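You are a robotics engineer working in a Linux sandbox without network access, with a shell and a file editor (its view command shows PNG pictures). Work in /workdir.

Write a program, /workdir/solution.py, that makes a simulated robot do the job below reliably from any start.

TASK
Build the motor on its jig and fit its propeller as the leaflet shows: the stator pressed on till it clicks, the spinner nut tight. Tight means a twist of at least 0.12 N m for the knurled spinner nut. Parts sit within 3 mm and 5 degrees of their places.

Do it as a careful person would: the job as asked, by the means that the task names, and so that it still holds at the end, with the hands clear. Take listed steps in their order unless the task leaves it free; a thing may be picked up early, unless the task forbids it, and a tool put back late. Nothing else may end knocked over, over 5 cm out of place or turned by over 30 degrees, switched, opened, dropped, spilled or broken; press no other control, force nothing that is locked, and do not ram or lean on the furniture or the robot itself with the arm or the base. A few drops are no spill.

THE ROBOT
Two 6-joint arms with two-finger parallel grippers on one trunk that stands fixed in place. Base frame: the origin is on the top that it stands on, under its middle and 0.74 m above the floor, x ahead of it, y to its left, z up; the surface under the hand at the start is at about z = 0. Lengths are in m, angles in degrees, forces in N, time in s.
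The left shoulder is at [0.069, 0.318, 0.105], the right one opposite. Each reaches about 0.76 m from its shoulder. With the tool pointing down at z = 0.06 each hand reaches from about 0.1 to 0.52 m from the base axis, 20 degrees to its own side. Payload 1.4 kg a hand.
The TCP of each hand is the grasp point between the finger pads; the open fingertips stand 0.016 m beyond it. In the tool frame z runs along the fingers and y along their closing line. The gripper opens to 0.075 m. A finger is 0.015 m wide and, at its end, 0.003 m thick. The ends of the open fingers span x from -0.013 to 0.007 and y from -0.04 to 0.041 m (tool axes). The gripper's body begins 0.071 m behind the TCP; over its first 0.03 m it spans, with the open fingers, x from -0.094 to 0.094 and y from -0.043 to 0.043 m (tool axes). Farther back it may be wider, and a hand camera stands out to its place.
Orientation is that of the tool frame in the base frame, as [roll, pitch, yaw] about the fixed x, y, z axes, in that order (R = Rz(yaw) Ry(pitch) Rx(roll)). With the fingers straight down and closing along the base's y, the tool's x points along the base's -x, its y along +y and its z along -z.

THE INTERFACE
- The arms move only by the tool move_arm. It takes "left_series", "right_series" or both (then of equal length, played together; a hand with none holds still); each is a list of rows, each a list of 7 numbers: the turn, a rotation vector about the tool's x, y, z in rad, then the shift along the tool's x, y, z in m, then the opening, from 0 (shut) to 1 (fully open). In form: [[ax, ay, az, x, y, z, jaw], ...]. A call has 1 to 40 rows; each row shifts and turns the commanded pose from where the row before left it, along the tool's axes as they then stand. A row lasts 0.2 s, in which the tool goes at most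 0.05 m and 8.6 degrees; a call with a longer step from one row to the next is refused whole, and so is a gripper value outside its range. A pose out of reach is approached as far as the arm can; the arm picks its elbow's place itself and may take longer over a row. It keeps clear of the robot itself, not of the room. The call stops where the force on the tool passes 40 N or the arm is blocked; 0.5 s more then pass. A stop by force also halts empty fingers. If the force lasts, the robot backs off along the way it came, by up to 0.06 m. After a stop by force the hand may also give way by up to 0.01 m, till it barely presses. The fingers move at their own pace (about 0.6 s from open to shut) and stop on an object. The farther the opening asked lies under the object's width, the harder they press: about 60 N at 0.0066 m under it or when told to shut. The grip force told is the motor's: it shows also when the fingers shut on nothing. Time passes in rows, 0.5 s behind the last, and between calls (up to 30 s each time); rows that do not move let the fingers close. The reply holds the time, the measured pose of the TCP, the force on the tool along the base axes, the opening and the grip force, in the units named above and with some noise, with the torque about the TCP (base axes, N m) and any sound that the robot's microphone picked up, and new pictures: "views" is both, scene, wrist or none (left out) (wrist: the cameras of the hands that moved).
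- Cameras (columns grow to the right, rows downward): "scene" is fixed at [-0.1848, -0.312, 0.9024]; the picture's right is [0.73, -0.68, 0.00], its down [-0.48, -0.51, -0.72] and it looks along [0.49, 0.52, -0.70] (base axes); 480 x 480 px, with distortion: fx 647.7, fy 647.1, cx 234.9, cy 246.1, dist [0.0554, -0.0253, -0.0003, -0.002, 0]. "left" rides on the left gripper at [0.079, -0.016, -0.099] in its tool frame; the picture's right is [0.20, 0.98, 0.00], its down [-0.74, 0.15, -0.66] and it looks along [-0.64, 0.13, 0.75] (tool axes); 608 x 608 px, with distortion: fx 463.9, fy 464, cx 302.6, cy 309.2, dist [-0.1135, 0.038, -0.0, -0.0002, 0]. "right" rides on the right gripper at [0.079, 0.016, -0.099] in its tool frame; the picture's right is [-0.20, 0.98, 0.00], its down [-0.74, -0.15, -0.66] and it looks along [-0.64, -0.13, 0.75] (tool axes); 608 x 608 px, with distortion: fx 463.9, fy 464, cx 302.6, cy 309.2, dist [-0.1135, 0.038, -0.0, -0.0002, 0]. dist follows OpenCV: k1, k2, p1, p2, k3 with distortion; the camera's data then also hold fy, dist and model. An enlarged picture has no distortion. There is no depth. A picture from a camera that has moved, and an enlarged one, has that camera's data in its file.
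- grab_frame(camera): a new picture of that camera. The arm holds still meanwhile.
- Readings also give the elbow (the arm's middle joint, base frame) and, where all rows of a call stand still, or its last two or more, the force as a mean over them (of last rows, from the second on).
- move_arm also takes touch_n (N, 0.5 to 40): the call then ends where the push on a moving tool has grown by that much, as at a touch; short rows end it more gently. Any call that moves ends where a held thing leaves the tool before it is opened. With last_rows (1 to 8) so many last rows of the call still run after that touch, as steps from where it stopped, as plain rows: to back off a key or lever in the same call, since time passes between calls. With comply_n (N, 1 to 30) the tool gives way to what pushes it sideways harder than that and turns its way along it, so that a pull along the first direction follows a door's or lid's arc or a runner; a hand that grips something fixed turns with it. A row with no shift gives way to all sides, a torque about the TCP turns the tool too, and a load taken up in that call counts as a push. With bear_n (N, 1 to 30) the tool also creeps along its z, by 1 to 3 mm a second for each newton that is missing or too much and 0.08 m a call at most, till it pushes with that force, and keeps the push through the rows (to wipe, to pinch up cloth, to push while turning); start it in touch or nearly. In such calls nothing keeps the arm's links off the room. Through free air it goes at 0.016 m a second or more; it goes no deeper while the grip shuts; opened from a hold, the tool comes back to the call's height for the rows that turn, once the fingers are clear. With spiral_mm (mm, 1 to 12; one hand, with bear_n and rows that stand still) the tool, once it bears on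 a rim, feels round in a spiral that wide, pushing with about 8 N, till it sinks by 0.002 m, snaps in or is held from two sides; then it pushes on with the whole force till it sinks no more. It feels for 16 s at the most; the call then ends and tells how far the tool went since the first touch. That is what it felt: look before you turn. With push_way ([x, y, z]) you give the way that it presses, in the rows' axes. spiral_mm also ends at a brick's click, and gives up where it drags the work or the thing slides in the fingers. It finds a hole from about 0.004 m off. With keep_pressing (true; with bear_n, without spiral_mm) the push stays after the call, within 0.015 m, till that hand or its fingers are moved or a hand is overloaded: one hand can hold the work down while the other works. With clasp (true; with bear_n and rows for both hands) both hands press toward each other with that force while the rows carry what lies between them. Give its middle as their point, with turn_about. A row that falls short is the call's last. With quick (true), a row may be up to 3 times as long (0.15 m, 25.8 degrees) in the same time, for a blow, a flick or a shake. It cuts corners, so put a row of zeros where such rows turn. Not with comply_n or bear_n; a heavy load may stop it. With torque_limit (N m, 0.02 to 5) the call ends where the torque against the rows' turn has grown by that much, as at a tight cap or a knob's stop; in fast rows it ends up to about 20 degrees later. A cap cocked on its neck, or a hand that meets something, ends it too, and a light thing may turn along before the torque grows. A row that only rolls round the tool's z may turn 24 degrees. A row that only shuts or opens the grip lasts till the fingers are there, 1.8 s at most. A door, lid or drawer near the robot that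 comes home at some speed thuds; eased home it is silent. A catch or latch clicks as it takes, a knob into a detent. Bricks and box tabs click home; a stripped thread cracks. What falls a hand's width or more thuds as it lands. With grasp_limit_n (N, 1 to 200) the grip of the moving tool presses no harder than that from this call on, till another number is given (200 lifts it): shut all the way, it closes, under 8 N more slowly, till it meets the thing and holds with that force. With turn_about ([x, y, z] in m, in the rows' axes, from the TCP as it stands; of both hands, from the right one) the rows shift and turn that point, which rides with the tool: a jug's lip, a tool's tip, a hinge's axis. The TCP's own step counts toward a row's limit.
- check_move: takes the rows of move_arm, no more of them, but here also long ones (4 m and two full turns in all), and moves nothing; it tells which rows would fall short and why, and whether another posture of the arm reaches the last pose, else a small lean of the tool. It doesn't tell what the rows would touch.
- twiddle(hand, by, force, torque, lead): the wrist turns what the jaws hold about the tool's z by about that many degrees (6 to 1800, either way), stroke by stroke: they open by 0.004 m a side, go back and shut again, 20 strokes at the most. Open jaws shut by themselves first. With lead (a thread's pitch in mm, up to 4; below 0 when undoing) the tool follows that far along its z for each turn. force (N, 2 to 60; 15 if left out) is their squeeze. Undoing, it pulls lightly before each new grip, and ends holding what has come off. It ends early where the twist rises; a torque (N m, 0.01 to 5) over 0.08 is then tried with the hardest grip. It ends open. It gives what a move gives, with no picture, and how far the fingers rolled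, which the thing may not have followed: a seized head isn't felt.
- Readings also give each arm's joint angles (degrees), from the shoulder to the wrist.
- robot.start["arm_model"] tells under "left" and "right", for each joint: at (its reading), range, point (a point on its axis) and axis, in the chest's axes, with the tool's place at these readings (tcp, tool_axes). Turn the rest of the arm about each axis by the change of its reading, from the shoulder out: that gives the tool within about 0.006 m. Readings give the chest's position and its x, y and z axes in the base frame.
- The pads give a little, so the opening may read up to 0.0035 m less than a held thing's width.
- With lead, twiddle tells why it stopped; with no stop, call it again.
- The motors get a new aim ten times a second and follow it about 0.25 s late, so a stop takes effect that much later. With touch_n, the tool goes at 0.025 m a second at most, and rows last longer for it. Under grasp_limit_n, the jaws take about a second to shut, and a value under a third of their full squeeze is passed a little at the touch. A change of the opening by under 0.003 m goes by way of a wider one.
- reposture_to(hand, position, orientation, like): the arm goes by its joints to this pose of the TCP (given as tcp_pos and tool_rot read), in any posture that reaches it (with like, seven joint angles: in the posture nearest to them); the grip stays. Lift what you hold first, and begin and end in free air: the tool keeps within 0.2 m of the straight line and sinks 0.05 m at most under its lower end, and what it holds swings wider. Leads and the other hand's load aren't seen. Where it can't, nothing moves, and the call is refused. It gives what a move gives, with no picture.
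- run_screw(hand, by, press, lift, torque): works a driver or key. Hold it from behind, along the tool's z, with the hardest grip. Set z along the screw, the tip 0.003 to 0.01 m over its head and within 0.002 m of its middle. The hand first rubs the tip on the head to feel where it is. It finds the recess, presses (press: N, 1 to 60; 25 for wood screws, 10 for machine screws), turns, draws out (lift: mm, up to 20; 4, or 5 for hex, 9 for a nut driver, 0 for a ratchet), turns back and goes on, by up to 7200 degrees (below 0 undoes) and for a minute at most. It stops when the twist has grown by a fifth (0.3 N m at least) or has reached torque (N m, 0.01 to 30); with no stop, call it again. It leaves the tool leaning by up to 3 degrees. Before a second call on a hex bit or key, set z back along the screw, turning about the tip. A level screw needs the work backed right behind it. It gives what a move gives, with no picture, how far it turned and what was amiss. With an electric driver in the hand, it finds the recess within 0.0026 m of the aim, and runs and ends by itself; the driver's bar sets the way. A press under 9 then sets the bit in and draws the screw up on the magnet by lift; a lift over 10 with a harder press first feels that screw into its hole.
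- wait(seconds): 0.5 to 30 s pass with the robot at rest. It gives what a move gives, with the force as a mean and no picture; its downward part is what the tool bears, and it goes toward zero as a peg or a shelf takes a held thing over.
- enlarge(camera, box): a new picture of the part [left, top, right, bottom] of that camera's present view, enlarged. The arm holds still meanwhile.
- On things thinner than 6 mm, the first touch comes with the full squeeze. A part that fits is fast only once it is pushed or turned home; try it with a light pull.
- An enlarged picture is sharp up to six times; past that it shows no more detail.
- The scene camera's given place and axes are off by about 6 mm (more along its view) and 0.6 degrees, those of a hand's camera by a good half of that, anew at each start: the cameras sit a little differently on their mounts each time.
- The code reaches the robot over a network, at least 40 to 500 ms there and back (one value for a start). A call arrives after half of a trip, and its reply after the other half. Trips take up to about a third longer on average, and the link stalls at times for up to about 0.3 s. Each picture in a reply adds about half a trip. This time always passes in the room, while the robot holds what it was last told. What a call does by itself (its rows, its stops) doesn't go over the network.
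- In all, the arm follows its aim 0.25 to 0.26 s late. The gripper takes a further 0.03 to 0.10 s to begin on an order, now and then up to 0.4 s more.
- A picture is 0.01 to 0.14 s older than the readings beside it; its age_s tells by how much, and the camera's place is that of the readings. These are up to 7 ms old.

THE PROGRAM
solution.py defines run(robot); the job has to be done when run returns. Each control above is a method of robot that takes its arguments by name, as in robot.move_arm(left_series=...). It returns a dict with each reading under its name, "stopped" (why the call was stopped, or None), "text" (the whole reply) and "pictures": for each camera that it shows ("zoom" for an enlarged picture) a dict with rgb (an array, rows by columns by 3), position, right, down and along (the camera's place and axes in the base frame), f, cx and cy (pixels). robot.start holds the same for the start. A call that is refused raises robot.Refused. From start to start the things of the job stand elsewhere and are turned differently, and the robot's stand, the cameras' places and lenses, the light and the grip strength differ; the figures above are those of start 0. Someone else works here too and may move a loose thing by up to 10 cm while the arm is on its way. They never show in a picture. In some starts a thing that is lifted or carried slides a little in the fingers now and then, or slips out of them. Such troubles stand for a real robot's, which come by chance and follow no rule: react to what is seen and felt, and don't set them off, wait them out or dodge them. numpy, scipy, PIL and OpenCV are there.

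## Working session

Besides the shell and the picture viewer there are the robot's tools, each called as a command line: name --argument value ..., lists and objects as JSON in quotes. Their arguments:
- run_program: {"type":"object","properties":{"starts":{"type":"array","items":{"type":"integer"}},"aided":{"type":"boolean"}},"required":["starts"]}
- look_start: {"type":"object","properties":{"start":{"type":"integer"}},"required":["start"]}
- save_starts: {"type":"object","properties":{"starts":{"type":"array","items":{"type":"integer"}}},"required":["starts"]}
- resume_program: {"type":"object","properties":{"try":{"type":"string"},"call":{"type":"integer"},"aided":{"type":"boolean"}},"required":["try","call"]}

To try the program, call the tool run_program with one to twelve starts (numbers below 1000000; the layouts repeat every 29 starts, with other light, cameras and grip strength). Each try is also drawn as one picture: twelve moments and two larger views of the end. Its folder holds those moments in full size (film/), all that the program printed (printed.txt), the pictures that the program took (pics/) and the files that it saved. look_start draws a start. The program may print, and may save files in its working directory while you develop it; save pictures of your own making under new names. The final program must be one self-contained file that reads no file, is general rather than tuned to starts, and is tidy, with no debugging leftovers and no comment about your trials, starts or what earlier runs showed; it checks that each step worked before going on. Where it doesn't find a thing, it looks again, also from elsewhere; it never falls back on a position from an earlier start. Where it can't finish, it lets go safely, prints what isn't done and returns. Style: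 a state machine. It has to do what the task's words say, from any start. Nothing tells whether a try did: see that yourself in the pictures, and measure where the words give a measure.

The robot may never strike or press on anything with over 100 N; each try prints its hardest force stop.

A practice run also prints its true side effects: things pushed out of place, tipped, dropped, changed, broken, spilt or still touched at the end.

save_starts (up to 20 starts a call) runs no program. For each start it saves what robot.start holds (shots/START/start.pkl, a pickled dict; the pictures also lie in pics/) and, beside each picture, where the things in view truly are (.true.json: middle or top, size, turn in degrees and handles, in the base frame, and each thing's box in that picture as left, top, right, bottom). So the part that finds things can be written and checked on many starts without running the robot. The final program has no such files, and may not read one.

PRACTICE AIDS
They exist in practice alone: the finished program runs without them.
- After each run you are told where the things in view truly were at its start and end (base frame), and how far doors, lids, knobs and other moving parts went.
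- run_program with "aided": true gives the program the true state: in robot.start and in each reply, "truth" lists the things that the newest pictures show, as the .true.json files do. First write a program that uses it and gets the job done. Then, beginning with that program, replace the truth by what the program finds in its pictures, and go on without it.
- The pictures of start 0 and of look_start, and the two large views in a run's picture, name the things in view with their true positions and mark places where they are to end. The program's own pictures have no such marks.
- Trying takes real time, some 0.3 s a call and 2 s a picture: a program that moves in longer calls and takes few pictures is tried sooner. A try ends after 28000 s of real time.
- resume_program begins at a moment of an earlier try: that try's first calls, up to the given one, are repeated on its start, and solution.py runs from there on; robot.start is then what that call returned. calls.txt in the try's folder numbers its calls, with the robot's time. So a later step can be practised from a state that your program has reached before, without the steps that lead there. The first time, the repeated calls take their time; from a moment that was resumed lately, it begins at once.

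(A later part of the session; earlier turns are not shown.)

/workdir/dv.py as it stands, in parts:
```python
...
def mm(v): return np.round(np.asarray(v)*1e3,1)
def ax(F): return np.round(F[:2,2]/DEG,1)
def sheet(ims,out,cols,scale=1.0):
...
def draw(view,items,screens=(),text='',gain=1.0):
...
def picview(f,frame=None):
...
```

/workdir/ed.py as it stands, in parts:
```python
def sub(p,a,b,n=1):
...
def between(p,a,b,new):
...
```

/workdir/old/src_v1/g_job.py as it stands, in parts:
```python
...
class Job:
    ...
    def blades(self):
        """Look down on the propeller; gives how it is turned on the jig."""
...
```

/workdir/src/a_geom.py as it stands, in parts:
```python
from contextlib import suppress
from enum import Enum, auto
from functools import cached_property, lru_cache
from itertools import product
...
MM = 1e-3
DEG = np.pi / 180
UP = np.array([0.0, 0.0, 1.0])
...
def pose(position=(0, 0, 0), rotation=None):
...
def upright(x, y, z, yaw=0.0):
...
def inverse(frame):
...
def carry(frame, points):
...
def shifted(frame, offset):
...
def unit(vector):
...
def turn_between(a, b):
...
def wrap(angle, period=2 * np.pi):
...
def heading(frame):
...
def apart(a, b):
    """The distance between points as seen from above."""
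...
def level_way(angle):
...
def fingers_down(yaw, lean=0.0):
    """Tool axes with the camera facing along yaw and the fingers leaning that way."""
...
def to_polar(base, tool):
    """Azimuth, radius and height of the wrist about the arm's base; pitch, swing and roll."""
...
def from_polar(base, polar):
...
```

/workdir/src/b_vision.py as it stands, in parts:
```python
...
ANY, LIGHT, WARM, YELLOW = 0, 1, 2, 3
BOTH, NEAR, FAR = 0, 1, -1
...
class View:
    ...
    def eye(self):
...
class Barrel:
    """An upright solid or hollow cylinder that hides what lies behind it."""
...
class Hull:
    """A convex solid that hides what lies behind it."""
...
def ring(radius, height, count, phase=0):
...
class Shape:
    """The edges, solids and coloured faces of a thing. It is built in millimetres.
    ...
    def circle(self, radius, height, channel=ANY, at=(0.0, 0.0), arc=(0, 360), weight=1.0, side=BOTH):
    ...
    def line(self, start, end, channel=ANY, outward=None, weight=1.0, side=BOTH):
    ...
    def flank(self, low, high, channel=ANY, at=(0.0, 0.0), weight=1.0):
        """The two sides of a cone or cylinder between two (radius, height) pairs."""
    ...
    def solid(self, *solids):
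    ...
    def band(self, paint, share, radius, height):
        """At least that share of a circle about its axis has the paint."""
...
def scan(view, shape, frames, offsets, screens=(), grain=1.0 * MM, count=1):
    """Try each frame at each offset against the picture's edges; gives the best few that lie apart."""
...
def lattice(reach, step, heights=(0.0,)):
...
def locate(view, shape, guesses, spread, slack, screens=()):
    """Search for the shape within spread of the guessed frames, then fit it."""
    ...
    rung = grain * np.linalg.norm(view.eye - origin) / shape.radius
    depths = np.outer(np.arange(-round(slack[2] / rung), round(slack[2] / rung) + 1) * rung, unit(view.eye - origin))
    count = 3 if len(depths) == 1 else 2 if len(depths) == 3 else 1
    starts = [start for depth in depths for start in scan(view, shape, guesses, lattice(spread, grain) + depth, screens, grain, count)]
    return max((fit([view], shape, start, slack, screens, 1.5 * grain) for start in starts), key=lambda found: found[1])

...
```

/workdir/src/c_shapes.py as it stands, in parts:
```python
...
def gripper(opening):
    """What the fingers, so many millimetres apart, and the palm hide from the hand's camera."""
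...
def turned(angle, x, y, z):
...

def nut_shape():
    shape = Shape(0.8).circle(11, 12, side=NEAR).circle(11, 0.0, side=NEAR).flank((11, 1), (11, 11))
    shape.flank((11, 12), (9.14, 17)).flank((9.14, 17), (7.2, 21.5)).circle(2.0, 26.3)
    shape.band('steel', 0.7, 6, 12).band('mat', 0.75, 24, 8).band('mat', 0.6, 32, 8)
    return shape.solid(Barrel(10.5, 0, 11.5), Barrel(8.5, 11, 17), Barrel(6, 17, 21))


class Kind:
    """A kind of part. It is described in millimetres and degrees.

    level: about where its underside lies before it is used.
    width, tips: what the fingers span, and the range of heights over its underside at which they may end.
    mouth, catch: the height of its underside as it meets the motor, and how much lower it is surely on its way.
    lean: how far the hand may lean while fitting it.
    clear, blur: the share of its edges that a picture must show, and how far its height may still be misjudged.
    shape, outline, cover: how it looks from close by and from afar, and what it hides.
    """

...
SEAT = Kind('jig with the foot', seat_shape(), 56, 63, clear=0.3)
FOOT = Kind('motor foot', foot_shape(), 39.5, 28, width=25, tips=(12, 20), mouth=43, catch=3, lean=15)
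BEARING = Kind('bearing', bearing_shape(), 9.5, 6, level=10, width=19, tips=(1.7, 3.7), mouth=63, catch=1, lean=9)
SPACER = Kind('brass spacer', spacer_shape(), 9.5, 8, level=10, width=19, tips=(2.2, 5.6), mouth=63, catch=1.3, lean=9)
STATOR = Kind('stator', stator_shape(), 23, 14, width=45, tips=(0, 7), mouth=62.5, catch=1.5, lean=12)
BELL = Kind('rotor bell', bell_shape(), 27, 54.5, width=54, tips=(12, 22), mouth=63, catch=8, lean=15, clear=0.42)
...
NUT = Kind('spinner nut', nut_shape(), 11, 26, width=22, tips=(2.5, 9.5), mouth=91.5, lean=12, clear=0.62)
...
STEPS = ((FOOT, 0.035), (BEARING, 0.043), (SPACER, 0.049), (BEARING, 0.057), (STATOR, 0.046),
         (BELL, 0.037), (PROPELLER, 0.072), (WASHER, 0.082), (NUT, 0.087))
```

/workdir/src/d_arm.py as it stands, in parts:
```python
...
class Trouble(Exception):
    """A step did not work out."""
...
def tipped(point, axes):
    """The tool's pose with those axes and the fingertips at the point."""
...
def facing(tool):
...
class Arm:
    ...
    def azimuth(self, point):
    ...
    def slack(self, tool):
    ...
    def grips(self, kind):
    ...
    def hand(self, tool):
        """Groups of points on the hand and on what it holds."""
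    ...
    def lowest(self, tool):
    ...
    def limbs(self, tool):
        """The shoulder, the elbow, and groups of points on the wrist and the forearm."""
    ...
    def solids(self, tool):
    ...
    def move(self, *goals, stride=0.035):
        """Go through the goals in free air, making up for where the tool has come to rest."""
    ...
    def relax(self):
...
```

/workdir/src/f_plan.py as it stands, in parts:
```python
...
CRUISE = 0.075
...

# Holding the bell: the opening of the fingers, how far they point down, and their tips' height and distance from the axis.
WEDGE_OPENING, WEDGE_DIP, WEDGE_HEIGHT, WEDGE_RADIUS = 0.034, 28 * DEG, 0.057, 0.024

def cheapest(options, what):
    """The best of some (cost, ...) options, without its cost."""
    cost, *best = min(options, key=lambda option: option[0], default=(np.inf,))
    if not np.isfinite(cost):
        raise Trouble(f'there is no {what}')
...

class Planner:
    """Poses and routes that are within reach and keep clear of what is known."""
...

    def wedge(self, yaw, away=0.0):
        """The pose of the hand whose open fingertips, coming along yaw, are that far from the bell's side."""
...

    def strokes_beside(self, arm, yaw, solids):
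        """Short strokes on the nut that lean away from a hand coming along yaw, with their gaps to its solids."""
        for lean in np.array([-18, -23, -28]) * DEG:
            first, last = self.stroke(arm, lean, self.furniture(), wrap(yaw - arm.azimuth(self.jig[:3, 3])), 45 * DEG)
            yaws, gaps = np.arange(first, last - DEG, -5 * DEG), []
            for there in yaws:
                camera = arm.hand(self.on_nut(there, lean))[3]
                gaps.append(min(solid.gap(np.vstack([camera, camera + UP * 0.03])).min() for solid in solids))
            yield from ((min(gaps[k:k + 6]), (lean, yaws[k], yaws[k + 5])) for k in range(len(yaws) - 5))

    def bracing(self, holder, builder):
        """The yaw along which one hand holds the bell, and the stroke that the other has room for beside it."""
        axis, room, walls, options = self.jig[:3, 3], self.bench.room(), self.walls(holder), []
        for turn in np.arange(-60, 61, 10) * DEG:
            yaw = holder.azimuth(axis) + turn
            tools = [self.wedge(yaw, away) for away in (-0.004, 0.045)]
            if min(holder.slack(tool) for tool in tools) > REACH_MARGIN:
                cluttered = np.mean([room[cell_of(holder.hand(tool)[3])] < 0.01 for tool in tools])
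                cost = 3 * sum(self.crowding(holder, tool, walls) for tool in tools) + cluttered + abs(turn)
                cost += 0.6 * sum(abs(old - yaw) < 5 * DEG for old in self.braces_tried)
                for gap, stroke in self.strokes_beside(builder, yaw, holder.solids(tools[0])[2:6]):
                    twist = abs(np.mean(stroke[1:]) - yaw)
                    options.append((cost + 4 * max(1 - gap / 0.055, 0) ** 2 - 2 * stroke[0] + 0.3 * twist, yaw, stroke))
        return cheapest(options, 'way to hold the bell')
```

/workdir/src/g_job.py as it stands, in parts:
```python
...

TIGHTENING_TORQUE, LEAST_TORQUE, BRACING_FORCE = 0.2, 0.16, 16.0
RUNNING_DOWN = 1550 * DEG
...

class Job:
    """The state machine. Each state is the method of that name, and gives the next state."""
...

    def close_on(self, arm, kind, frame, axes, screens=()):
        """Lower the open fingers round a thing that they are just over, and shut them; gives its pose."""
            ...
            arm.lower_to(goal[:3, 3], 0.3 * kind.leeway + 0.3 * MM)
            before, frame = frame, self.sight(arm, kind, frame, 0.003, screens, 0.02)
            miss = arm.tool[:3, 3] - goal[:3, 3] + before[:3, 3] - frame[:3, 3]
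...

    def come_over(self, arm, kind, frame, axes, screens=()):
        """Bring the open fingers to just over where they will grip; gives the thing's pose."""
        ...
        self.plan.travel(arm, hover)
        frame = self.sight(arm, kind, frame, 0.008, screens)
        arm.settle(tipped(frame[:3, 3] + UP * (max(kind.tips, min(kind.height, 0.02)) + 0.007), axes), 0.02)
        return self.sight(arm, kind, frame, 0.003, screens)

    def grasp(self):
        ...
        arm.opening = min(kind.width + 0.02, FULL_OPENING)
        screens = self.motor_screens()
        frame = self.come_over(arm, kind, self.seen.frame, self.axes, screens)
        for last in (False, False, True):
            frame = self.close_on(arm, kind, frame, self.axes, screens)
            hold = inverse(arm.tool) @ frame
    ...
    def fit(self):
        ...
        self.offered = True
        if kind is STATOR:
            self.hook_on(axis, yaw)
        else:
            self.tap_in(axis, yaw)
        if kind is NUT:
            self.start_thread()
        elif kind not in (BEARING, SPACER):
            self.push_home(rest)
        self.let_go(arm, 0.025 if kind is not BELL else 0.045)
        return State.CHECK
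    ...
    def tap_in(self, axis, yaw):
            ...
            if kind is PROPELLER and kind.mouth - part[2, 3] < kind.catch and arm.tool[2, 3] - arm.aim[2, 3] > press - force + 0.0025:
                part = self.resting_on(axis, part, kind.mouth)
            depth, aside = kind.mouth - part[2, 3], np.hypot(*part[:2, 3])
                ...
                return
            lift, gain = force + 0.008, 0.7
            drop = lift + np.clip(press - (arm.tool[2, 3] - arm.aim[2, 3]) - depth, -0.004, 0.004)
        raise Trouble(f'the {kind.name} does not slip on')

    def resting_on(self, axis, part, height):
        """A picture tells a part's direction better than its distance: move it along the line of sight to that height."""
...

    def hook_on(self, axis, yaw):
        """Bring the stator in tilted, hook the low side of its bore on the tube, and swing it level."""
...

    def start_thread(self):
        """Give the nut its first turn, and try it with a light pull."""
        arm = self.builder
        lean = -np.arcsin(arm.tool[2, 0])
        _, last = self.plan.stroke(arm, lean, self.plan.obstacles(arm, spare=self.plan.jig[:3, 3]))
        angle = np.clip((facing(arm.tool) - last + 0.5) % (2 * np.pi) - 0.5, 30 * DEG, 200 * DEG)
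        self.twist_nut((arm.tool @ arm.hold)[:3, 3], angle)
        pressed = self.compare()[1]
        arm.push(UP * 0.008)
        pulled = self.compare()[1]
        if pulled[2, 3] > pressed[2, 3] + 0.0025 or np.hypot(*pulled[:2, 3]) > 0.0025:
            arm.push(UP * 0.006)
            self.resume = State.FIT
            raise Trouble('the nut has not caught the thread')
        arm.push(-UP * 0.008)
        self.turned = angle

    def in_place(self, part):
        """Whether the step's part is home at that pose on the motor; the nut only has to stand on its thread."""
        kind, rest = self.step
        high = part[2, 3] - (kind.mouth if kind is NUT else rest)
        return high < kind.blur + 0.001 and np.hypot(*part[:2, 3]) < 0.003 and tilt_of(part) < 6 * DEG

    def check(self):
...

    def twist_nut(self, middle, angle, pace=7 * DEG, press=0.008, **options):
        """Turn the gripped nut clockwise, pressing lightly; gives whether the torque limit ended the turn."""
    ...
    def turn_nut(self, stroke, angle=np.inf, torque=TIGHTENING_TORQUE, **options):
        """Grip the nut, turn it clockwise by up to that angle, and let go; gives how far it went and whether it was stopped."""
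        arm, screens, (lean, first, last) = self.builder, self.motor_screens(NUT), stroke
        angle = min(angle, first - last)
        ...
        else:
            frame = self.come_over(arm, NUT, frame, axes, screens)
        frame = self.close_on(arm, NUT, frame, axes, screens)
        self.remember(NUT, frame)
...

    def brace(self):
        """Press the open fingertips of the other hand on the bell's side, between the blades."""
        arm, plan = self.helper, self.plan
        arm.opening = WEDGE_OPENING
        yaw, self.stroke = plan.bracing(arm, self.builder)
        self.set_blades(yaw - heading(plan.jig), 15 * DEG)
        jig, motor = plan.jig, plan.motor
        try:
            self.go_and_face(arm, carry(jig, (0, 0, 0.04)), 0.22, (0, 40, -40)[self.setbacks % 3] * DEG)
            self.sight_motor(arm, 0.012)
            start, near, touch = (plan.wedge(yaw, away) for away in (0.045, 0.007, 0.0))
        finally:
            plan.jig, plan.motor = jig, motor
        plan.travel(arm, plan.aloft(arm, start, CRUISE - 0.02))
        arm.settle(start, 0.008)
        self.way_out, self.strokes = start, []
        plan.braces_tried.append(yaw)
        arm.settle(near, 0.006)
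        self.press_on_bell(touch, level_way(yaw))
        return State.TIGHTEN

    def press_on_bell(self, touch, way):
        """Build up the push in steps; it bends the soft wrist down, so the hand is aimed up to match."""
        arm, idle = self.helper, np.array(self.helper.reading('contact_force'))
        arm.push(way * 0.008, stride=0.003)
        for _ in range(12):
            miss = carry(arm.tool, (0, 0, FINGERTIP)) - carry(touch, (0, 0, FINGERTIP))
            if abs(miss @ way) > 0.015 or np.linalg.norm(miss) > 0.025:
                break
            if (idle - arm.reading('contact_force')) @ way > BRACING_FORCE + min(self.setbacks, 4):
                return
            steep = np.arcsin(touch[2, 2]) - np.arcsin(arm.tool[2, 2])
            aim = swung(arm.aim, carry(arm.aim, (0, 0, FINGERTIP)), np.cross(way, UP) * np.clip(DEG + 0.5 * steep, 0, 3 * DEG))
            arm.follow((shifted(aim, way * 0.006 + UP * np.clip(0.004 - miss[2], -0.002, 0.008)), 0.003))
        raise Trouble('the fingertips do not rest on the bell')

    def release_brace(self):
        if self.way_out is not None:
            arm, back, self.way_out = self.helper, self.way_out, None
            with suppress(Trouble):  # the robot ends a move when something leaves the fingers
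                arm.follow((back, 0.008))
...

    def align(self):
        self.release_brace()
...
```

```bash
cd /workdir; cp -r src old/src_v2; cat > p5.py <<'E'
exec(open('ed.py').read())
sub(B,"""    depths = np.outer(np.arange(-round(slack[2] / rung), round(slack[2] / rung) + 1) * rung, unit(view.eye - origin))
    count = 3 if len(depths) == 1 else 2 if len(depths) == 3 else 1
    starts = [start for depth in depths for start in scan(view, shape, guesses, lattice(spread, grain) + depth, screens, grain, count)]
""","""    line, offsets = unit(view.eye - origin), lattice(spread, grain)
    if line[2] < 0.45:
        offsets = offsets @ turn_between(UP, line).T
    depths = np.outer(np.arange(-round(slack[2] / rung), round(slack[2] / rung) + 1) * rung, line)
    count = 3 if len(depths) == 1 else 2 if len(depths) == 3 else 1
    starts = [start for depth in depths for start in scan(view, shape, guesses, offsets + depth, screens, grain, count)]
""")
E
python3 p5.py; cat ed.py; cat > t46.py <<'E'
exec(open('dv.py').read())
import re,os
def side_views(d):
    t=open(d+'/out.txt').read()
    m=re.findall(r'offsets (\[.*?\]) (\[.*?\]) (\[.*?\])',t)[-1]; L,R,J=[np.array(x.strip('[]').split(),float) for x in m]
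    sc=np.array([DEG,MM,MM,DEG,DEG,DEG]); off=dict(left=L*sc,right=R*sc)
    first={s:picview(sorted(glob.glob(d+f'/pics/*_{s}.png'),key=lambda f:int(os.path.basename(f).split('_')[0]))[0]) for s in off}
    for f in sorted(glob.glob(d+'/pics/*_scene.png')):
        n=int(os.path.basename(f).split('_')[0])
        for s,o in (('left',1),('right',-1)):
            g=d+f'/pics/{n-1:03d}_{s}.png'
            if os.path.exists(g) and n>100:
                v=picview(g); base=np.array([.06,.3*o,.105])
                mount=pose((0.079,-0.016*o,-0.099),Rotation.from_matrix(np.array([[0.2*o,0.98,0],[-0.74,0.15*o,-0.66],[-0.64,0.13*o,0.75]]).T).as_matrix())
                tool=from_polar(base,to_polar(base,v.frame@inverse(mount))+off[s]); v.frame=tool@mount
                yield v,tool,upright(*J[:2]*MM,0,np.radians(-45) if '42' in d[-2:] else 0)
if __name__=='__main__':
  ims=[]
  for d in sorted(glob.glob('runs/032_*')):
    for v,tool,jig in list(side_views(d))[:3]:
        scr=[(gripper(34),tool),(BELL.cover,shifted(jig,UP*.037))]; t=time.time(); out=[]
        for kind,guess in ((SEAT,jig),):
            f,sup,share=locate(v,kind.shape,[guess],0.012,(0.006,0.006,0.012,.08,.08,.05),scr)
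            out.append((kind.shape,f)); print(d,kind.name,mm(f[:3,3]-guess[:3,3]),ax(f),round(heading(f)/DEG,1),round(sup,2),round(share,2),'eye',mm(v.eye[2]),round(time.time()-t,1))
        ims.append(draw(v,out,scr,f'{d[-2:]} {sup:.2f}',1.3))
  sheet(ims[:12],'v/m.png',4,.7)
E
python3 t46.py
```

```text
def sub(p,a,b,n=1):
    s=open(p).read(); assert s.count(a)>=1,(p,a); assert n==0 or s.count(a)==n,(p,a,s.count(a)); open(p,'w').write(s.replace(a,b))
def between(p,a,b,new):
    s=open(p).read(); i=s.index(a); j=s.index(b,i) if b else len(s); open(p,'w').write(s[:i]+new+s[j:])
A,B,C,D,E,F,G=['/workdir/src/'+n for n in ('a_geom.py','b_vision.py','c_shapes.py','d_arm.py','e_bench.py','f_plan.py','g_job.py')]
X='/workdir/xg.py'
runs/032_start42 jig with the foot [-7.5 -0.4  3.3] [0.1 0.5] -44.7 0.29 0.75 eye 44.0 0.3
runs/032_start42 jig with the foot [0.  5.3 0.8] [ 0.8 -0.7] -45.0 0.39 0.78 eye 33.9 0.3
runs/032_start42 jig with the foot [-1.5  5.1 -0.3] [ 0.4 -0.8] -44.9 0.37 0.83 eye 44.2 0.4
runs/032_start45 jig with the foot [-6.5 -2.8 -1.9] [0.7 0.2] -0.7 0.38 0.77 eye 45.7 0.4
runs/032_start46 jig with the foot [7.2 6.4 6.8] [-0.2 -2. ] 3.2 0.33 0.59 eye 40.3 0.3
runs/032_start46 jig with the foot [1.8 1.2 6.7] [ 0.1 -1.7] 1.4 0.39 0.7 eye 41.2 0.4
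runs/032_start46 jig with the foot [-0.7  4.4  3.2] [1.4 0.6] -0.2 0.5 0.67 eye 45.9 0.4
runs/032_start58 jig with the foot [-0.4  0.9  4.3] [-0.  -0.4] 0.0 0.45 0.65 eye 48.1 0.4
runs/032_start58 jig with the foot [-0.3  0.4  4.8] [-0.2 -0.7] -0.2 0.42 0.69 eye 45.3 0.4
runs/032_start58 jig with the foot [-0.9  2.   3.3] [ 0.1 -0.6] -0.7 0.49 0.64 eye 50.7 0.4
runs/032_start66 jig with the foot [-0.8 -4.4 -1.9] [-0.8  0.1] 1.4 0.38 0.78 eye 45.0 0.4
runs/032_start66 jig with the foot [3.  0.7 0.4] [ 0.2 -0.1] 1.2 0.36 0.85 eye 38.1 0.3
runs/032_start66 jig with the foot [-0.4 -2.2 -1.4] [-0.6  0.1] 0.8 0.29 0.81 eye 44.6 0.3
```

View /workdir/v/m.png

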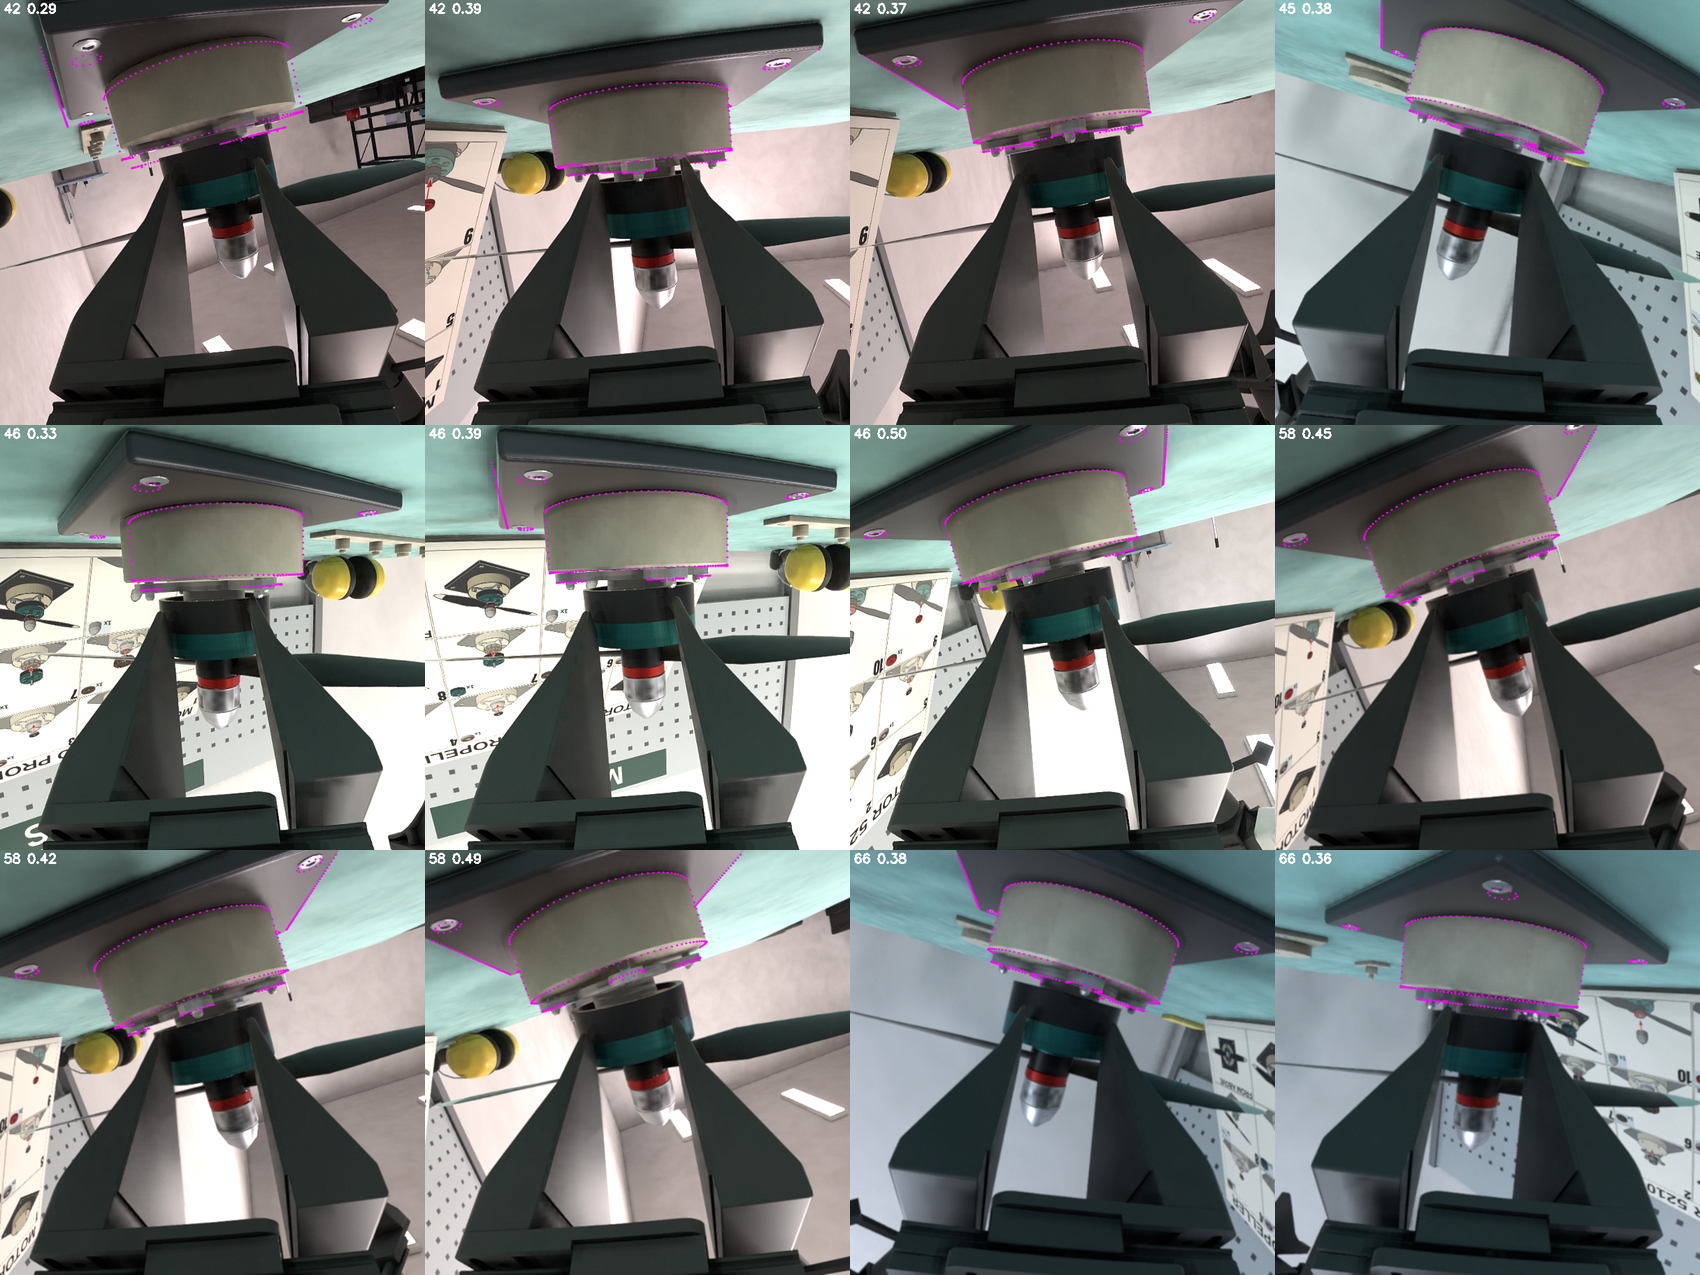

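```bash
cd /workdir; cat > p6.py <<'E'
exec(open('ed.py').read())
between(C,"def nut_shape():","class Kind:",'''def nut_shape():
    shape = Shape(0.8).circle(11, 12).circle(11, 0.0, side=NEAR).flank((11, 1), (11, 11))
    shape.flank((11, 12), (9.14, 17)).flank((9.14, 17), (7.2, 21.5)).circle(2.0, 26.3)
    shape.band('steel', 0.7, 6, 12).band('mat', 0.75, 24, 8).band('mat', 0.6, 32, 8)
    return shape.solid(Barrel(10.5, 0, 11.5), Hull(np.vstack([ring(10.6, 11.5, 16), ring(8.9, 17, 16), ring(6.8, 21, 16)])))


def profile_shape():
    """The jig with the whole motor on it, as seen from the side."""
    shape = Shape(1.5).flank((42, 10), (42, 32)).circle(42, 8, LIGHT, side=NEAR, weight=0.5)
    shape.flank((27, 43), (27, 66), weight=2).flank((11, 82), (11, 98), weight=2)
    for radius, height, weight in ((42, 34.6, 0.3), (27, 56.4, 0.5), (11, 82, 1), (11, 87, 1)):
        shape.circle(radius, height, side=NEAR, weight=weight)
    return shape.solid(Barrel(41.5, 8, 34), Barrel(26.6, 41, 67.5))


''')
sub(C,"FOOT = Kind(","PROFILE = Kind('motor', profile_shape(), 44, 104, clear=0.4)\nFOOT = Kind(")
E
python3 p6.py; sed -i 's/((SEAT,jig),)/((PROFILE,jig),)/; s/scr=\[(gripper(34),tool),(BELL.cover,shifted(jig,UP\*.037))\]/scr=[(gripper(34),tool)]/; s/.08,.08,.05/.08,.08,.001/' t46.py; python3 t46.py
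```

```text
runs/032_start42 motor [-5.2  4.7 -1. ] [1.1 0.8] -45.0 0.74 0.9 eye 44.0 0.1
runs/032_start42 motor [-0.7  3.5  1. ] [ 0.6 -0.2] -45.0 0.7 0.77 eye 33.9 0.1
runs/032_start42 motor [-2.3  3.5 -0.5] [0.8 0.4] -45.0 0.73 0.91 eye 44.2 0.1
runs/032_start45 motor [-7.  -1.6 -1.9] [ 1.7 -3. ] 0.0 0.67 0.9 eye 45.7 0.1
runs/032_start46 motor [1.5 0.3 7.2] [ 0.9 -0.6] 0.0 0.69 0.77 eye 40.3 0.1
runs/032_start46 motor [-0.1 -0.4  6.1] [ 1.1 -0.3] 0.0 0.66 0.82 eye 41.2 0.1
runs/032_start46 motor [-1.6  3.7  3.1] [2.5 0.8] -0.0 0.59 0.87 eye 45.9 0.1
runs/032_start58 motor [-1.   1.   4.3] [ 1.1 -0.8] 0.0 0.56 0.87 eye 48.1 0.1
runs/032_start58 motor [-1.4 -0.8  4.7] [1.9 1.3] -0.0 0.59 0.81 eye 45.3 0.1
runs/032_start58 motor [-1.7  0.6  4.8] [2.1 0.1] -0.0 0.46 0.94 eye 50.7 0.1
runs/032_start66 motor [-2.6 -7.5 -1.1] [ 1.9 -0.2] 0.0 0.6 0.9 eye 45.0 0.1
runs/032_start66 motor [4.1 0.1 1. ] [-0.9  0.3] 0.0 0.65 0.79 eye 38.1 0.1
runs/032_start66 motor [ 0.1 -2.7 -1.9] [-0.3 -0. ] 0.0 0.68 0.92 eye 44.6 0.1
```

View /workdir/v/m.png

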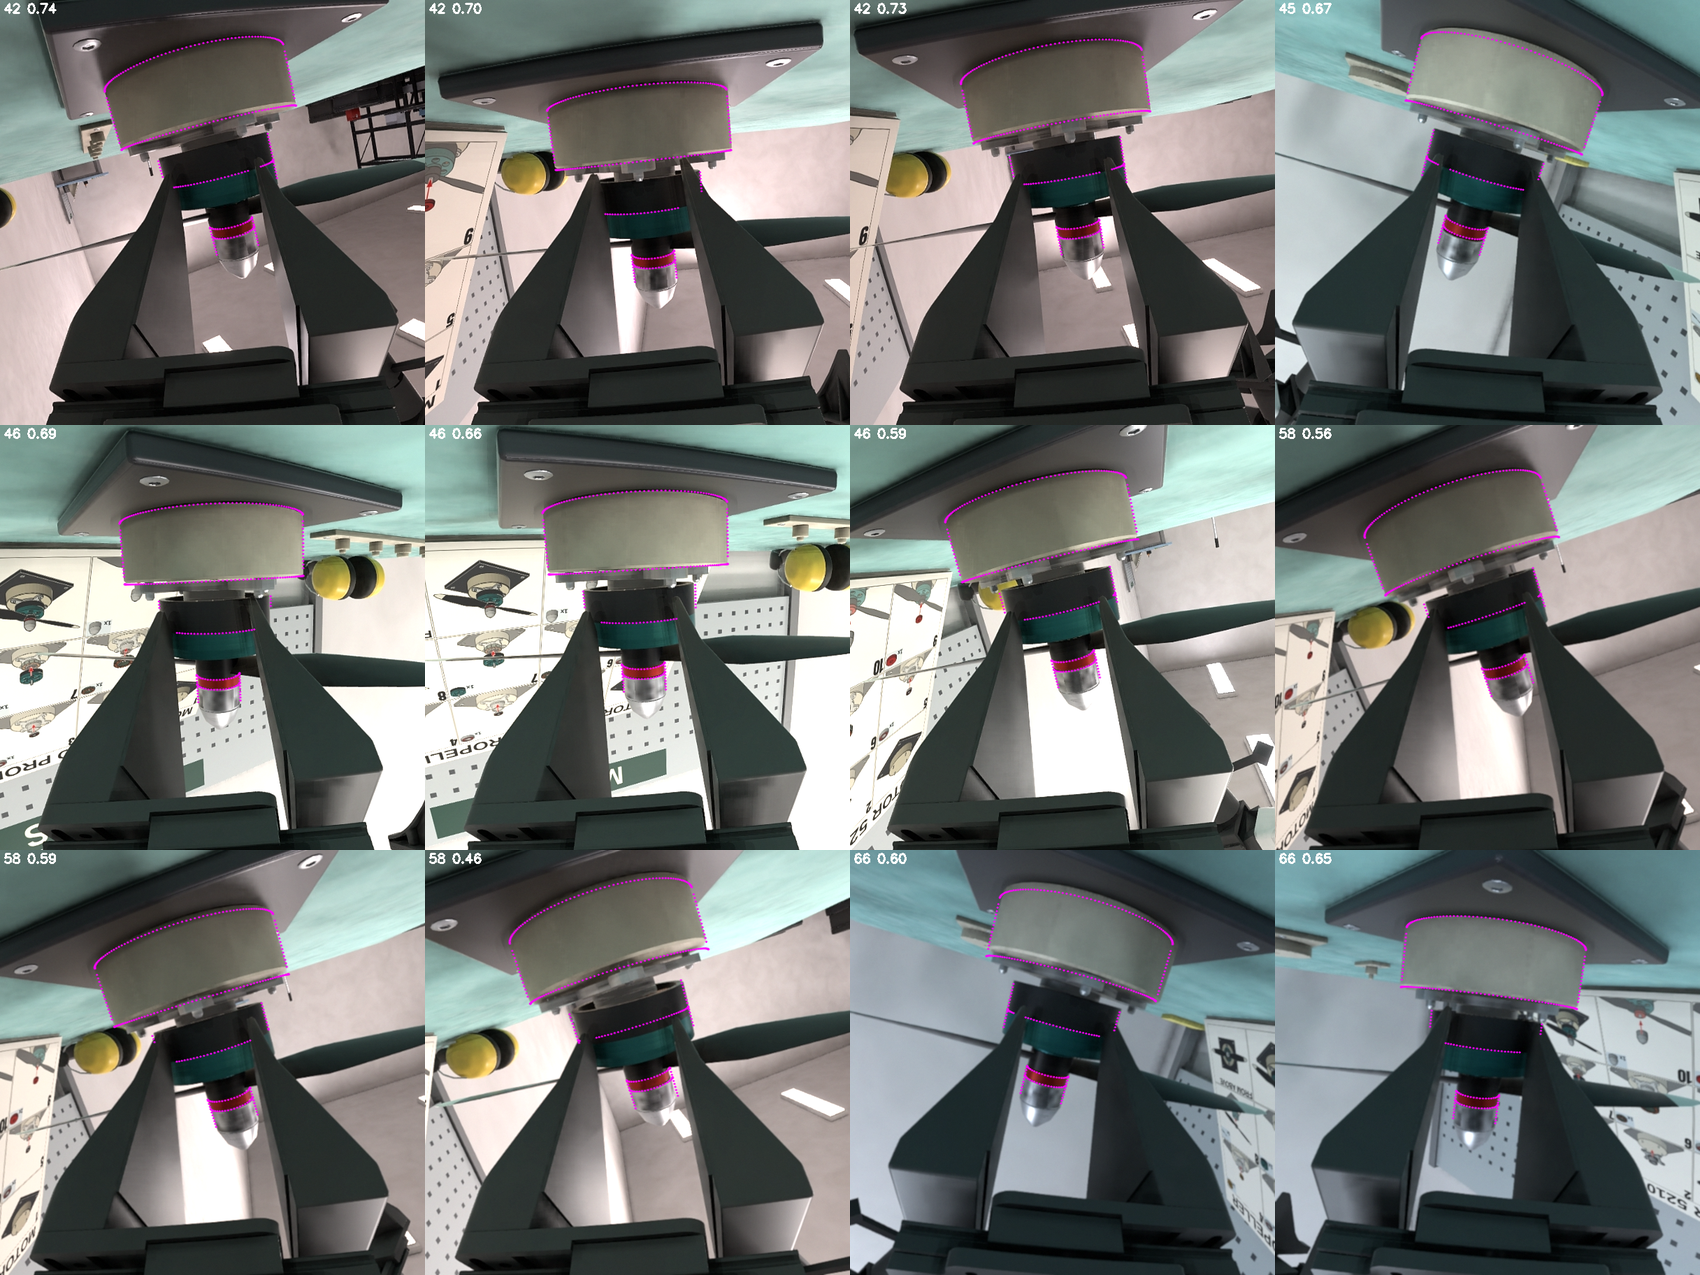

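```bash
cd /workdir; cat > p7.py <<'E'
exec(open('ed.py').read())
sub(A,"from functools import cached_property, lru_cache","from functools import cached_property, lru_cache, partial")
between(F,"# Holding the bell: the opening","\n\n\ndef cheapest",'''# Holding the bell: how far the fingers point down, their tips' height, and how far short of the axis they end.
BRACE_DIP, BRACE_HEIGHT, BRACE_SHORT = 28 * DEG, 0.055, 0.007''')
sub(F,"class Planner:",'''def on_bell(axis, yaw, away=0.0):
    """The pose of a hand that comes along yaw to grip the bell's side, while it still is that far away."""
    tips = UP * BRACE_HEIGHT - level_way(yaw - heading(axis)) * (BRACE_SHORT + away)
    return axis @ tipped(tips, fingers_down(yaw - heading(axis), np.pi / 2 - BRACE_DIP))


class Planner:''')
between(F,"    def wedge(self, yaw","",'''    def strokes_beside(self, arm, yaw, solids):
        """Short strokes on the nut that lean away from a hand coming along yaw, with their costs."""
        for lean in np.array([-23, -28, -33]) * DEG:
            first, last = self.stroke(arm, lean, self.furniture(), wrap(yaw - arm.azimuth(self.jig[:3, 3])), 45 * DEG)
            yaws, costs = np.arange(first, last - DEG, -5 * DEG), []
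            for there in yaws:
                tool = self.on_nut(there, lean)
                camera = arm.hand(tool)[3]
                gap = min(solid.gap(np.vstack([camera, camera + UP * 0.03])).min() for solid in solids)
                costs.append(4 * max(1 - gap / 0.055, 0) ** 2 + 1 / arm.slack(tool) + 0.3 * abs(wrap(there - yaw)) - 2 * lean)
            yield from ((max(costs[k:k + 6]), (lean, yaws[k], yaws[k + 5])) for k in range(len(yaws) - 5))

    def bracing(self, holder, builder):
        """The yaw along which one hand holds the bell, and the stroke that the other has room for beside it."""
        axis, room, walls, options = self.jig[:3, 3], self.bench.room(), self.walls(holder), []
        for turn in np.arange(-60, 61, 10) * DEG:
            yaw = holder.azimuth(axis) + turn
            tools = [on_bell(self.jig, yaw, away) for away in (0.0, 0.05)]
            if min(holder.slack(tool) for tool in tools) > REACH_MARGIN:
                cluttered = np.mean([room[cell_of(holder.hand(tool)[3])] < 0.01 for tool in tools])
                cost = 3 * sum(self.crowding(holder, tool, walls) for tool in tools) + cluttered + abs(turn)
                cost += 0.6 * sum(abs(old - yaw) < 5 * DEG for old in self.braces_tried)
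                strokes = self.strokes_beside(builder, yaw, holder.solids(tools[0])[2:6])
                options += [(cost + more, yaw, stroke) for more, stroke in strokes]
        return cheapest(options, 'way to hold the bell')
''')
sub(G,"TIGHTENING_TORQUE, LEAST_TORQUE, BRACING_FORCE = 0.2, 0.16, 16.0","TIGHTENING_TORQUE, LEAST_TORQUE = 0.21, 0.17")
# measuring callables
sub(G,"def close_on(self, arm, kind, frame, axes, screens=()):","def close_on(self, arm, kind, frame, axes, measure):")
sub(G,"before, frame = frame, self.sight(arm, kind, frame, 0.003, screens, 0.02)","before, frame = frame, measure(frame, 0.003, tilt=0.02)")
sub(G,"def come_over(self, arm, kind, frame, axes, screens=()):","def come_over(self, arm, kind, frame, axes, measure):")
sub(G,"        frame = self.sight(arm, kind, frame, 0.008, screens)\n","        frame = measure(frame, 0.008)\n")
sub(G,"        return self.sight(arm, kind, frame, 0.003, screens)\n","        return measure(frame, 0.003)\n")
sub(G,"""        screens = self.motor_screens()
        frame = self.come_over(arm, kind, self.seen.frame, self.axes, screens)""","""        measure = partial(self.sight, arm, kind, screens=self.motor_screens())
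        frame = self.come_over(arm, kind, self.seen.frame, self.axes, measure)""")
sub(G,"frame = self.close_on(arm, kind, frame, self.axes, screens)","frame = self.close_on(arm, kind, frame, self.axes, measure)")
sub(G,"arm, screens, (lean, first, last) = self.builder, self.motor_screens(NUT), stroke","arm, (lean, first, last) = self.builder, stroke")
sub(G,"frame = self.come_over(arm, NUT, frame, axes, screens)","frame = self.come_over(arm, NUT, frame, axes, self.sight_nut)")
sub(G,"frame = self.close_on(arm, NUT, frame, axes, screens)","frame = self.close_on(arm, NUT, frame, axes, self.sight_nut)")
between(G,"    def resting_on(self","    def hook_on(","")
sub(G,"                part = self.resting_on(axis, part, kind.mouth)","                part = at_height(part, kind.mouth, (inverse(axis) @ arm.tool @ arm.mount)[:3, 3])")
sub(G,"class Job:",'''def at_height(frame, height, eye):
    """A picture tells a thing's direction better than its distance: move it along the line of sight to that height."""
    line = frame[:3, 3] - eye
    return shifted(frame, line * (height - frame[2, 3]) / line[2])


class Job:''')
sub(G,"    def twist_nut(self",'''    def sight_nut(self, guess, spread, tilt=0.03):
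        """Measure the nut on the motor, whose height is about known from how far it has been turned."""
        arm, jig = self.builder, self.plan.jig
        frame = self.sight(arm, NUT, guess, spread, self.motor_screens(NUT), tilt)
        height = jig[2, 3] + np.interp(self.turned, (0, RUNNING_DOWN), (NUT.mouth, dict(STEPS)[NUT])) + 0.001
        frame = at_height(frame, np.clip(frame[2, 3], height - 0.002, height + 0.002), (arm.tool @ arm.mount)[:3, 3])
        if apart(frame[:3, 3], jig[:3, 3]) > 0.012:
            raise Trouble('the nut is not to be seen on the axis')
        return upright(*frame[:3, 3])

    def twist_nut(self''')
# the pull test
between(G,"    def start_thread(self):","    def in_place(",'''    def start_thread(self):
        """Give the nut its first turn; gives whether it has caught."""
        arm, plan = self.builder, self.plan
        _, last = plan.stroke(arm, -np.arcsin(arm.tool[2, 0]), plan.obstacles(arm, spare=plan.jig[:3, 3]))
        self.turned = np.clip((facing(arm.tool) - last + 0.5) % (2 * np.pi) - 0.5, 30 * DEG, 200 * DEG)
        self.twist_nut((arm.tool @ arm.hold)[:3, 3], self.turned)
        return not self.comes_off()

    def comes_off(self):
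        """Pull lightly; a nut that has caught stays down, or takes the rotor along."""
        arm = self.builder
        axis, pressed = self.compare()
        arm.push(UP * 0.008)
        nut = self.sight_held(arm, self.motor_screens())
        rise = nut[2, 3] - (axis @ pressed)[2, 3]
        guess, screens = self.plan.jig @ dict(self.plan.motor)[BELL], [*arm.screens(), *self.motor_screens(BELL), (NUT.cover, nut)]
        view = arm.look_at(carry(guess, (0, 0, 0.03)), 0.042)
        fits = [self.match(view, BELL, shifted(guess, UP * lift), 0.002, screens) for lift in (0.0, rise)]
        bell, support = max(fits, key=lambda found: found[1])
        arm.push(-UP * 0.008)
        return support > BELL.clear + 0.15 and rise - (bell[2, 3] - guess[2, 3]) > 0.003

''')
sub(G,"""        if kind is NUT:
            self.start_thread()
        elif kind not in (BEARING, SPACER):
            self.push_home(rest)
""","""        if kind is NUT and not self.start_thread() and self.setbacks < 2:
            return self.try_again(yaw)
        if kind not in (BEARING, SPACER, NUT):
            self.push_home(rest)
""")
sub(G,"""        if kind is STATOR:
            self.hook_on(axis, yaw)
        else:
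            self.tap_in(axis, yaw)
        if kind is NUT and not self.start_thread() and self.setbacks < 2:
            return self.try_again(yaw)
        if kind not in (BEARING, SPACER, NUT):
            self.push_home(rest)
""","""        if kind is STATOR:
            self.hook_on(axis, yaw)
        elif kind is NUT:
            self.start_thread(axis, yaw)
        else:
            self.tap_in(axis, yaw)
        if kind not in (BEARING, SPACER, NUT):
            self.push_home(rest)
""")
between(G,"    def start_thread(self):","    def comes_off(",'''    def start_thread(self, axis, yaw):
        """Set the nut on the stud and give it its first turn."""
        arm, plan = self.builder, self.plan
        for _ in range(3):
            self.tap_in(axis, yaw)
            _, last = plan.stroke(arm, -np.arcsin(arm.tool[2, 0]), plan.obstacles(arm, spare=plan.jig[:3, 3]))
            self.turned = np.clip((facing(arm.tool) - last + 0.5) % (2 * np.pi) - 0.5, 30 * DEG, 200 * DEG)
            self.twist_nut((arm.tool @ arm.hold)[:3, 3], self.turned)
            if not self.comes_off():
                return
            arm.push(UP * 0.012)
        raise Trouble('the nut does not catch the thread')

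''')
sub(G,"""            lift, gain = force + 0.008, 0.7
""","""            if np.linalg.norm(arm.tool[:3, 3] - arm.aim[:3, 3]) > force + 0.015:
                break
            lift, gain = force + 0.008, 0.7
""")
between(G,"    def brace(self):","    def align(self):",'''    def brace(self):
        """Grip the bell from the side with the other hand, between the blades."""
        arm, plan = self.helper, self.plan
        arm.opening = BELL.width + 0.014
        yaw, self.stroke = plan.bracing(arm, self.builder)
        plan.braces_tried.append(yaw)
        self.set_blades(yaw - heading(plan.jig), 10 * DEG)
        start = shifted(on_bell(plan.jig, yaw, 0.05), UP * 0.012)
        self.go(arm, plan.aloft(arm, start, CRUISE - 0.02))
        arm.settle(start, 0.01)
        axis = self.sight(arm, PROFILE, plan.jig, 0.012, tilt=0.08)
        self.way_out, self.strokes = shifted(on_bell(axis, yaw, 0.05), UP * 0.012), []
        arm.settle(on_bell(axis, yaw, 0.02), 0.006)
        for _ in range(6):
            axis = self.sight(arm, PROFILE, axis, 0.005, tilt=0.04)
            miss = on_bell(axis, yaw)[:3, 3] - arm.tool[:3, 3]
            if np.hypot(miss[0], miss[1]) < 0.0025 and abs(miss[2]) < 0.004:
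                break
            arm.move(on_bell(axis, yaw), stride=0.003)
        arm.set_jaws(0)
        if not arm.grips(BELL):
            raise Trouble('the fingers did not close on the bell')
        arm.relax()
        return State.TIGHTEN

    def release_brace(self):
        if self.way_out is not None:
            arm, back, self.way_out = self.helper, self.way_out, None
            arm.set_jaws(BELL.width + 0.014)
            arm.move(back, stride=0.006)
            arm.move(self.plan.aloft(arm, back, CRUISE), stride=0.015)

    def tighten(self):
        """The nut is tight when it stops the hand twice running, and hardly moves the second time."""
        torque = TIGHTENING_TORQUE if self.setbacks < 2 else LEAST_TORQUE
        angle, stopped = self.turn_nut(self.stroke, torque=torque, pace=2.5 * DEG)
        self.strokes.append(stopped)
        if not self.helper.grips(BELL):
            raise Trouble('the fingers have slipped off the bell')
        if self.strokes[-2:] == [True, True] and angle < 10 * DEG:
            self.tight = True
            return State.ALIGN
        if len(self.strokes) > 10:
            raise Trouble('the nut does not come tight')
        return State.TIGHTEN

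''')
sub(A,"from contextlib import suppress\n","")
E
python3 p7.py; grep -n "suppress\|WEDGE\|wedge" src/*.py; cat > t45.py <<'E'
exec(open("t40.py").read().rsplit("if __name__",1)[0])
for s in (0,1,2,3,4,5,6,7,8,9,10,11,12,13,14,15,16,17,18,19):
    plan,B,H=setup(s)
    for a in plan.arms: a._tool=plan.berth(a)
    t=time.time(); H.opening=.068; B.opening=.036
    yaw,(lean,f,l)=plan.bracing(H,B); c=plan.jig[:3,3]; dt=time.time()-t
    W=on_bell(plan.jig,yaw); H.opening=.054; S=H.solids(W); G=[]
    for y in np.linspace(f,l,3):
        for dz in (0,.03):
            T=shifted(plan.on_nut(y,lean),UP*dz); G.append([[so.gap(p).min() for so in S[:7]] for p in B.hand(T)+B.limbs(T)[2]])
    G=np.min(G,axis=0)*1e3
    print(s,mm(c[:2]),B.side,'turn',round((yaw-H.azimuth(c))/DEG),'lean',round(lean/DEG),'window',round((f-yaw)/DEG),round((l-yaw)/DEG),'gap per builder group',G.min(1).round(),'slack',round(H.slack(W)),[round(B.slack(plan.on_nut(y,lean))) for y in (f,l)],'low',mm(H.lowest(W)),mm(B.lowest(plan.on_nut(f,lean))),round(dt,1))
E
python3 t45.py
```

```text
0 [328. 300.] left turn 30 lean -33 window 25 0 gap per builder group [  5.  17.  45.  42.  80. 121. 141.] slack 45 [24, 11] low 17.3 94.1 0.2
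1 [ 278. -100.] right turn 0 lean -33 window 10 -15 gap per builder group [  8.  22.  55.  37.  85. 114. 126.] slack 15 [10, 26] low 17.3 94.1 0.3
2 [328. -50.] right turn -20 lean -33 window 15 -10 gap per builder group [  8.  22.  55.  38.  85. 107. 129.] slack 16 [13, 11] low 17.3 94.1 0.2
3 [278. 250.] left turn 0 lean -33 window 25 0 gap per builder group [  5.  17.  45.  36.  80. 124. 112.] slack 51 [13, 4] low 17.3 94.1 0.3
4 [328. -50.] right turn -20 lean -33 window 15 -10 gap per builder group [  8.  22.  55.  38.  85. 107. 129.] slack 16 [13, 11] low 17.3 94.1 0.2
5 [328.  50.] left turn 20 lean -33 window 10 -15 gap per builder group [  8.  22.  55.  38.  85. 107. 129.] slack 16 [11, 13] low 17.3 94.1 0.2
6 [ 278. -100.] right turn 0 lean -33 window 10 -15 gap per builder group [  8.  22.  55.  37.  85. 114. 126.] slack 15 [10, 26] low 17.3 94.1 0.3
7 [328. 100.] left turn 0 lean -33 window 20 -5 gap per builder group [  6.  20.  50.  36.  82. 119. 128.] slack 21 [23, 5] low 17.3 94.1 0.3
8 [ 328. -150.] right turn 0 lean -33 window 0 -25 gap per builder group [  5.  17.  45.  36.  80. 121. 123.] slack 32 [6, 23] low 17.3 94.1 0.3
9 [228. 200.] left turn 0 lean -33 window 15 -10 gap per builder group [  8.  22.  55.  37.  85. 122. 123.] slack 32 [13, 6] low 17.3 94.1 0.3
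10 [ 328. -150.] right turn 0 lean -33 window 0 -25 gap per builder group [  5.  17.  45.  36.  80. 121. 123.] slack 32 [6, 23] low 17.3 94.1 0.3
11 [328.  50.] left turn 20 lean -33 window 10 -15 gap per builder group [  8.  22.  55.  38.  85. 107. 129.] slack 16 [11, 13] low 17.3 94.1 0.2
12 [328. 200.] left turn 0 lean -33 window 25 0 gap per builder group [  5.  17.  45.  36.  80. 122. 116.] slack 43 [18, 3] low 17.3 94.1 0.3
13 [338.5  86.3] left turn 0 lean -33 window 25 0 gap per builder group [  5.  17.  45.  36.  80. 120. 126.] slack 20 [23, 6] low 17.3 94.1 0.3
14 [328. -50.] right turn -20 lean -33 window 15 -10 gap per builder group [  8.  22.  55.  38.  85. 107. 129.] slack 16 [13, 11] low 17.3 94.1 0.2
15 [278. 200.] left turn 0 lean -33 window 20 -5 gap per builder group [  6.  20.  50.  36.  82. 123. 121.] slack 37 [17, 6] low 17.3 94.1 0.3
16 [328. -50.] right turn -20 lean -33 window 15 -10 gap per builder group [  8.  22.  55.  38.  85. 107. 129.] slack 16 [13, 11] low 17.3 94.1 0.2
17 [328.  50.] left turn 20 lean -33 window 10 -15 gap per builder group [  8.  22.  55.  38.  85. 107. 129.] slack 16 [11, 13] low 17.3 94.1 0.2
18 [328. 250.] left turn 0 lean -33 window 35 10 gap per builder group [  2.  12.  35.  34.  73. 120. 107.] slack 57 [19, 5] low 17.3 94.1 0.2
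19 [278. 250.] left turn 0 lean -33 window 25 0 gap per builder group [  5.  17.  45.  36.  80. 124. 112.] slack 51 [13, 4] low 17.3 94.1 0.3
```

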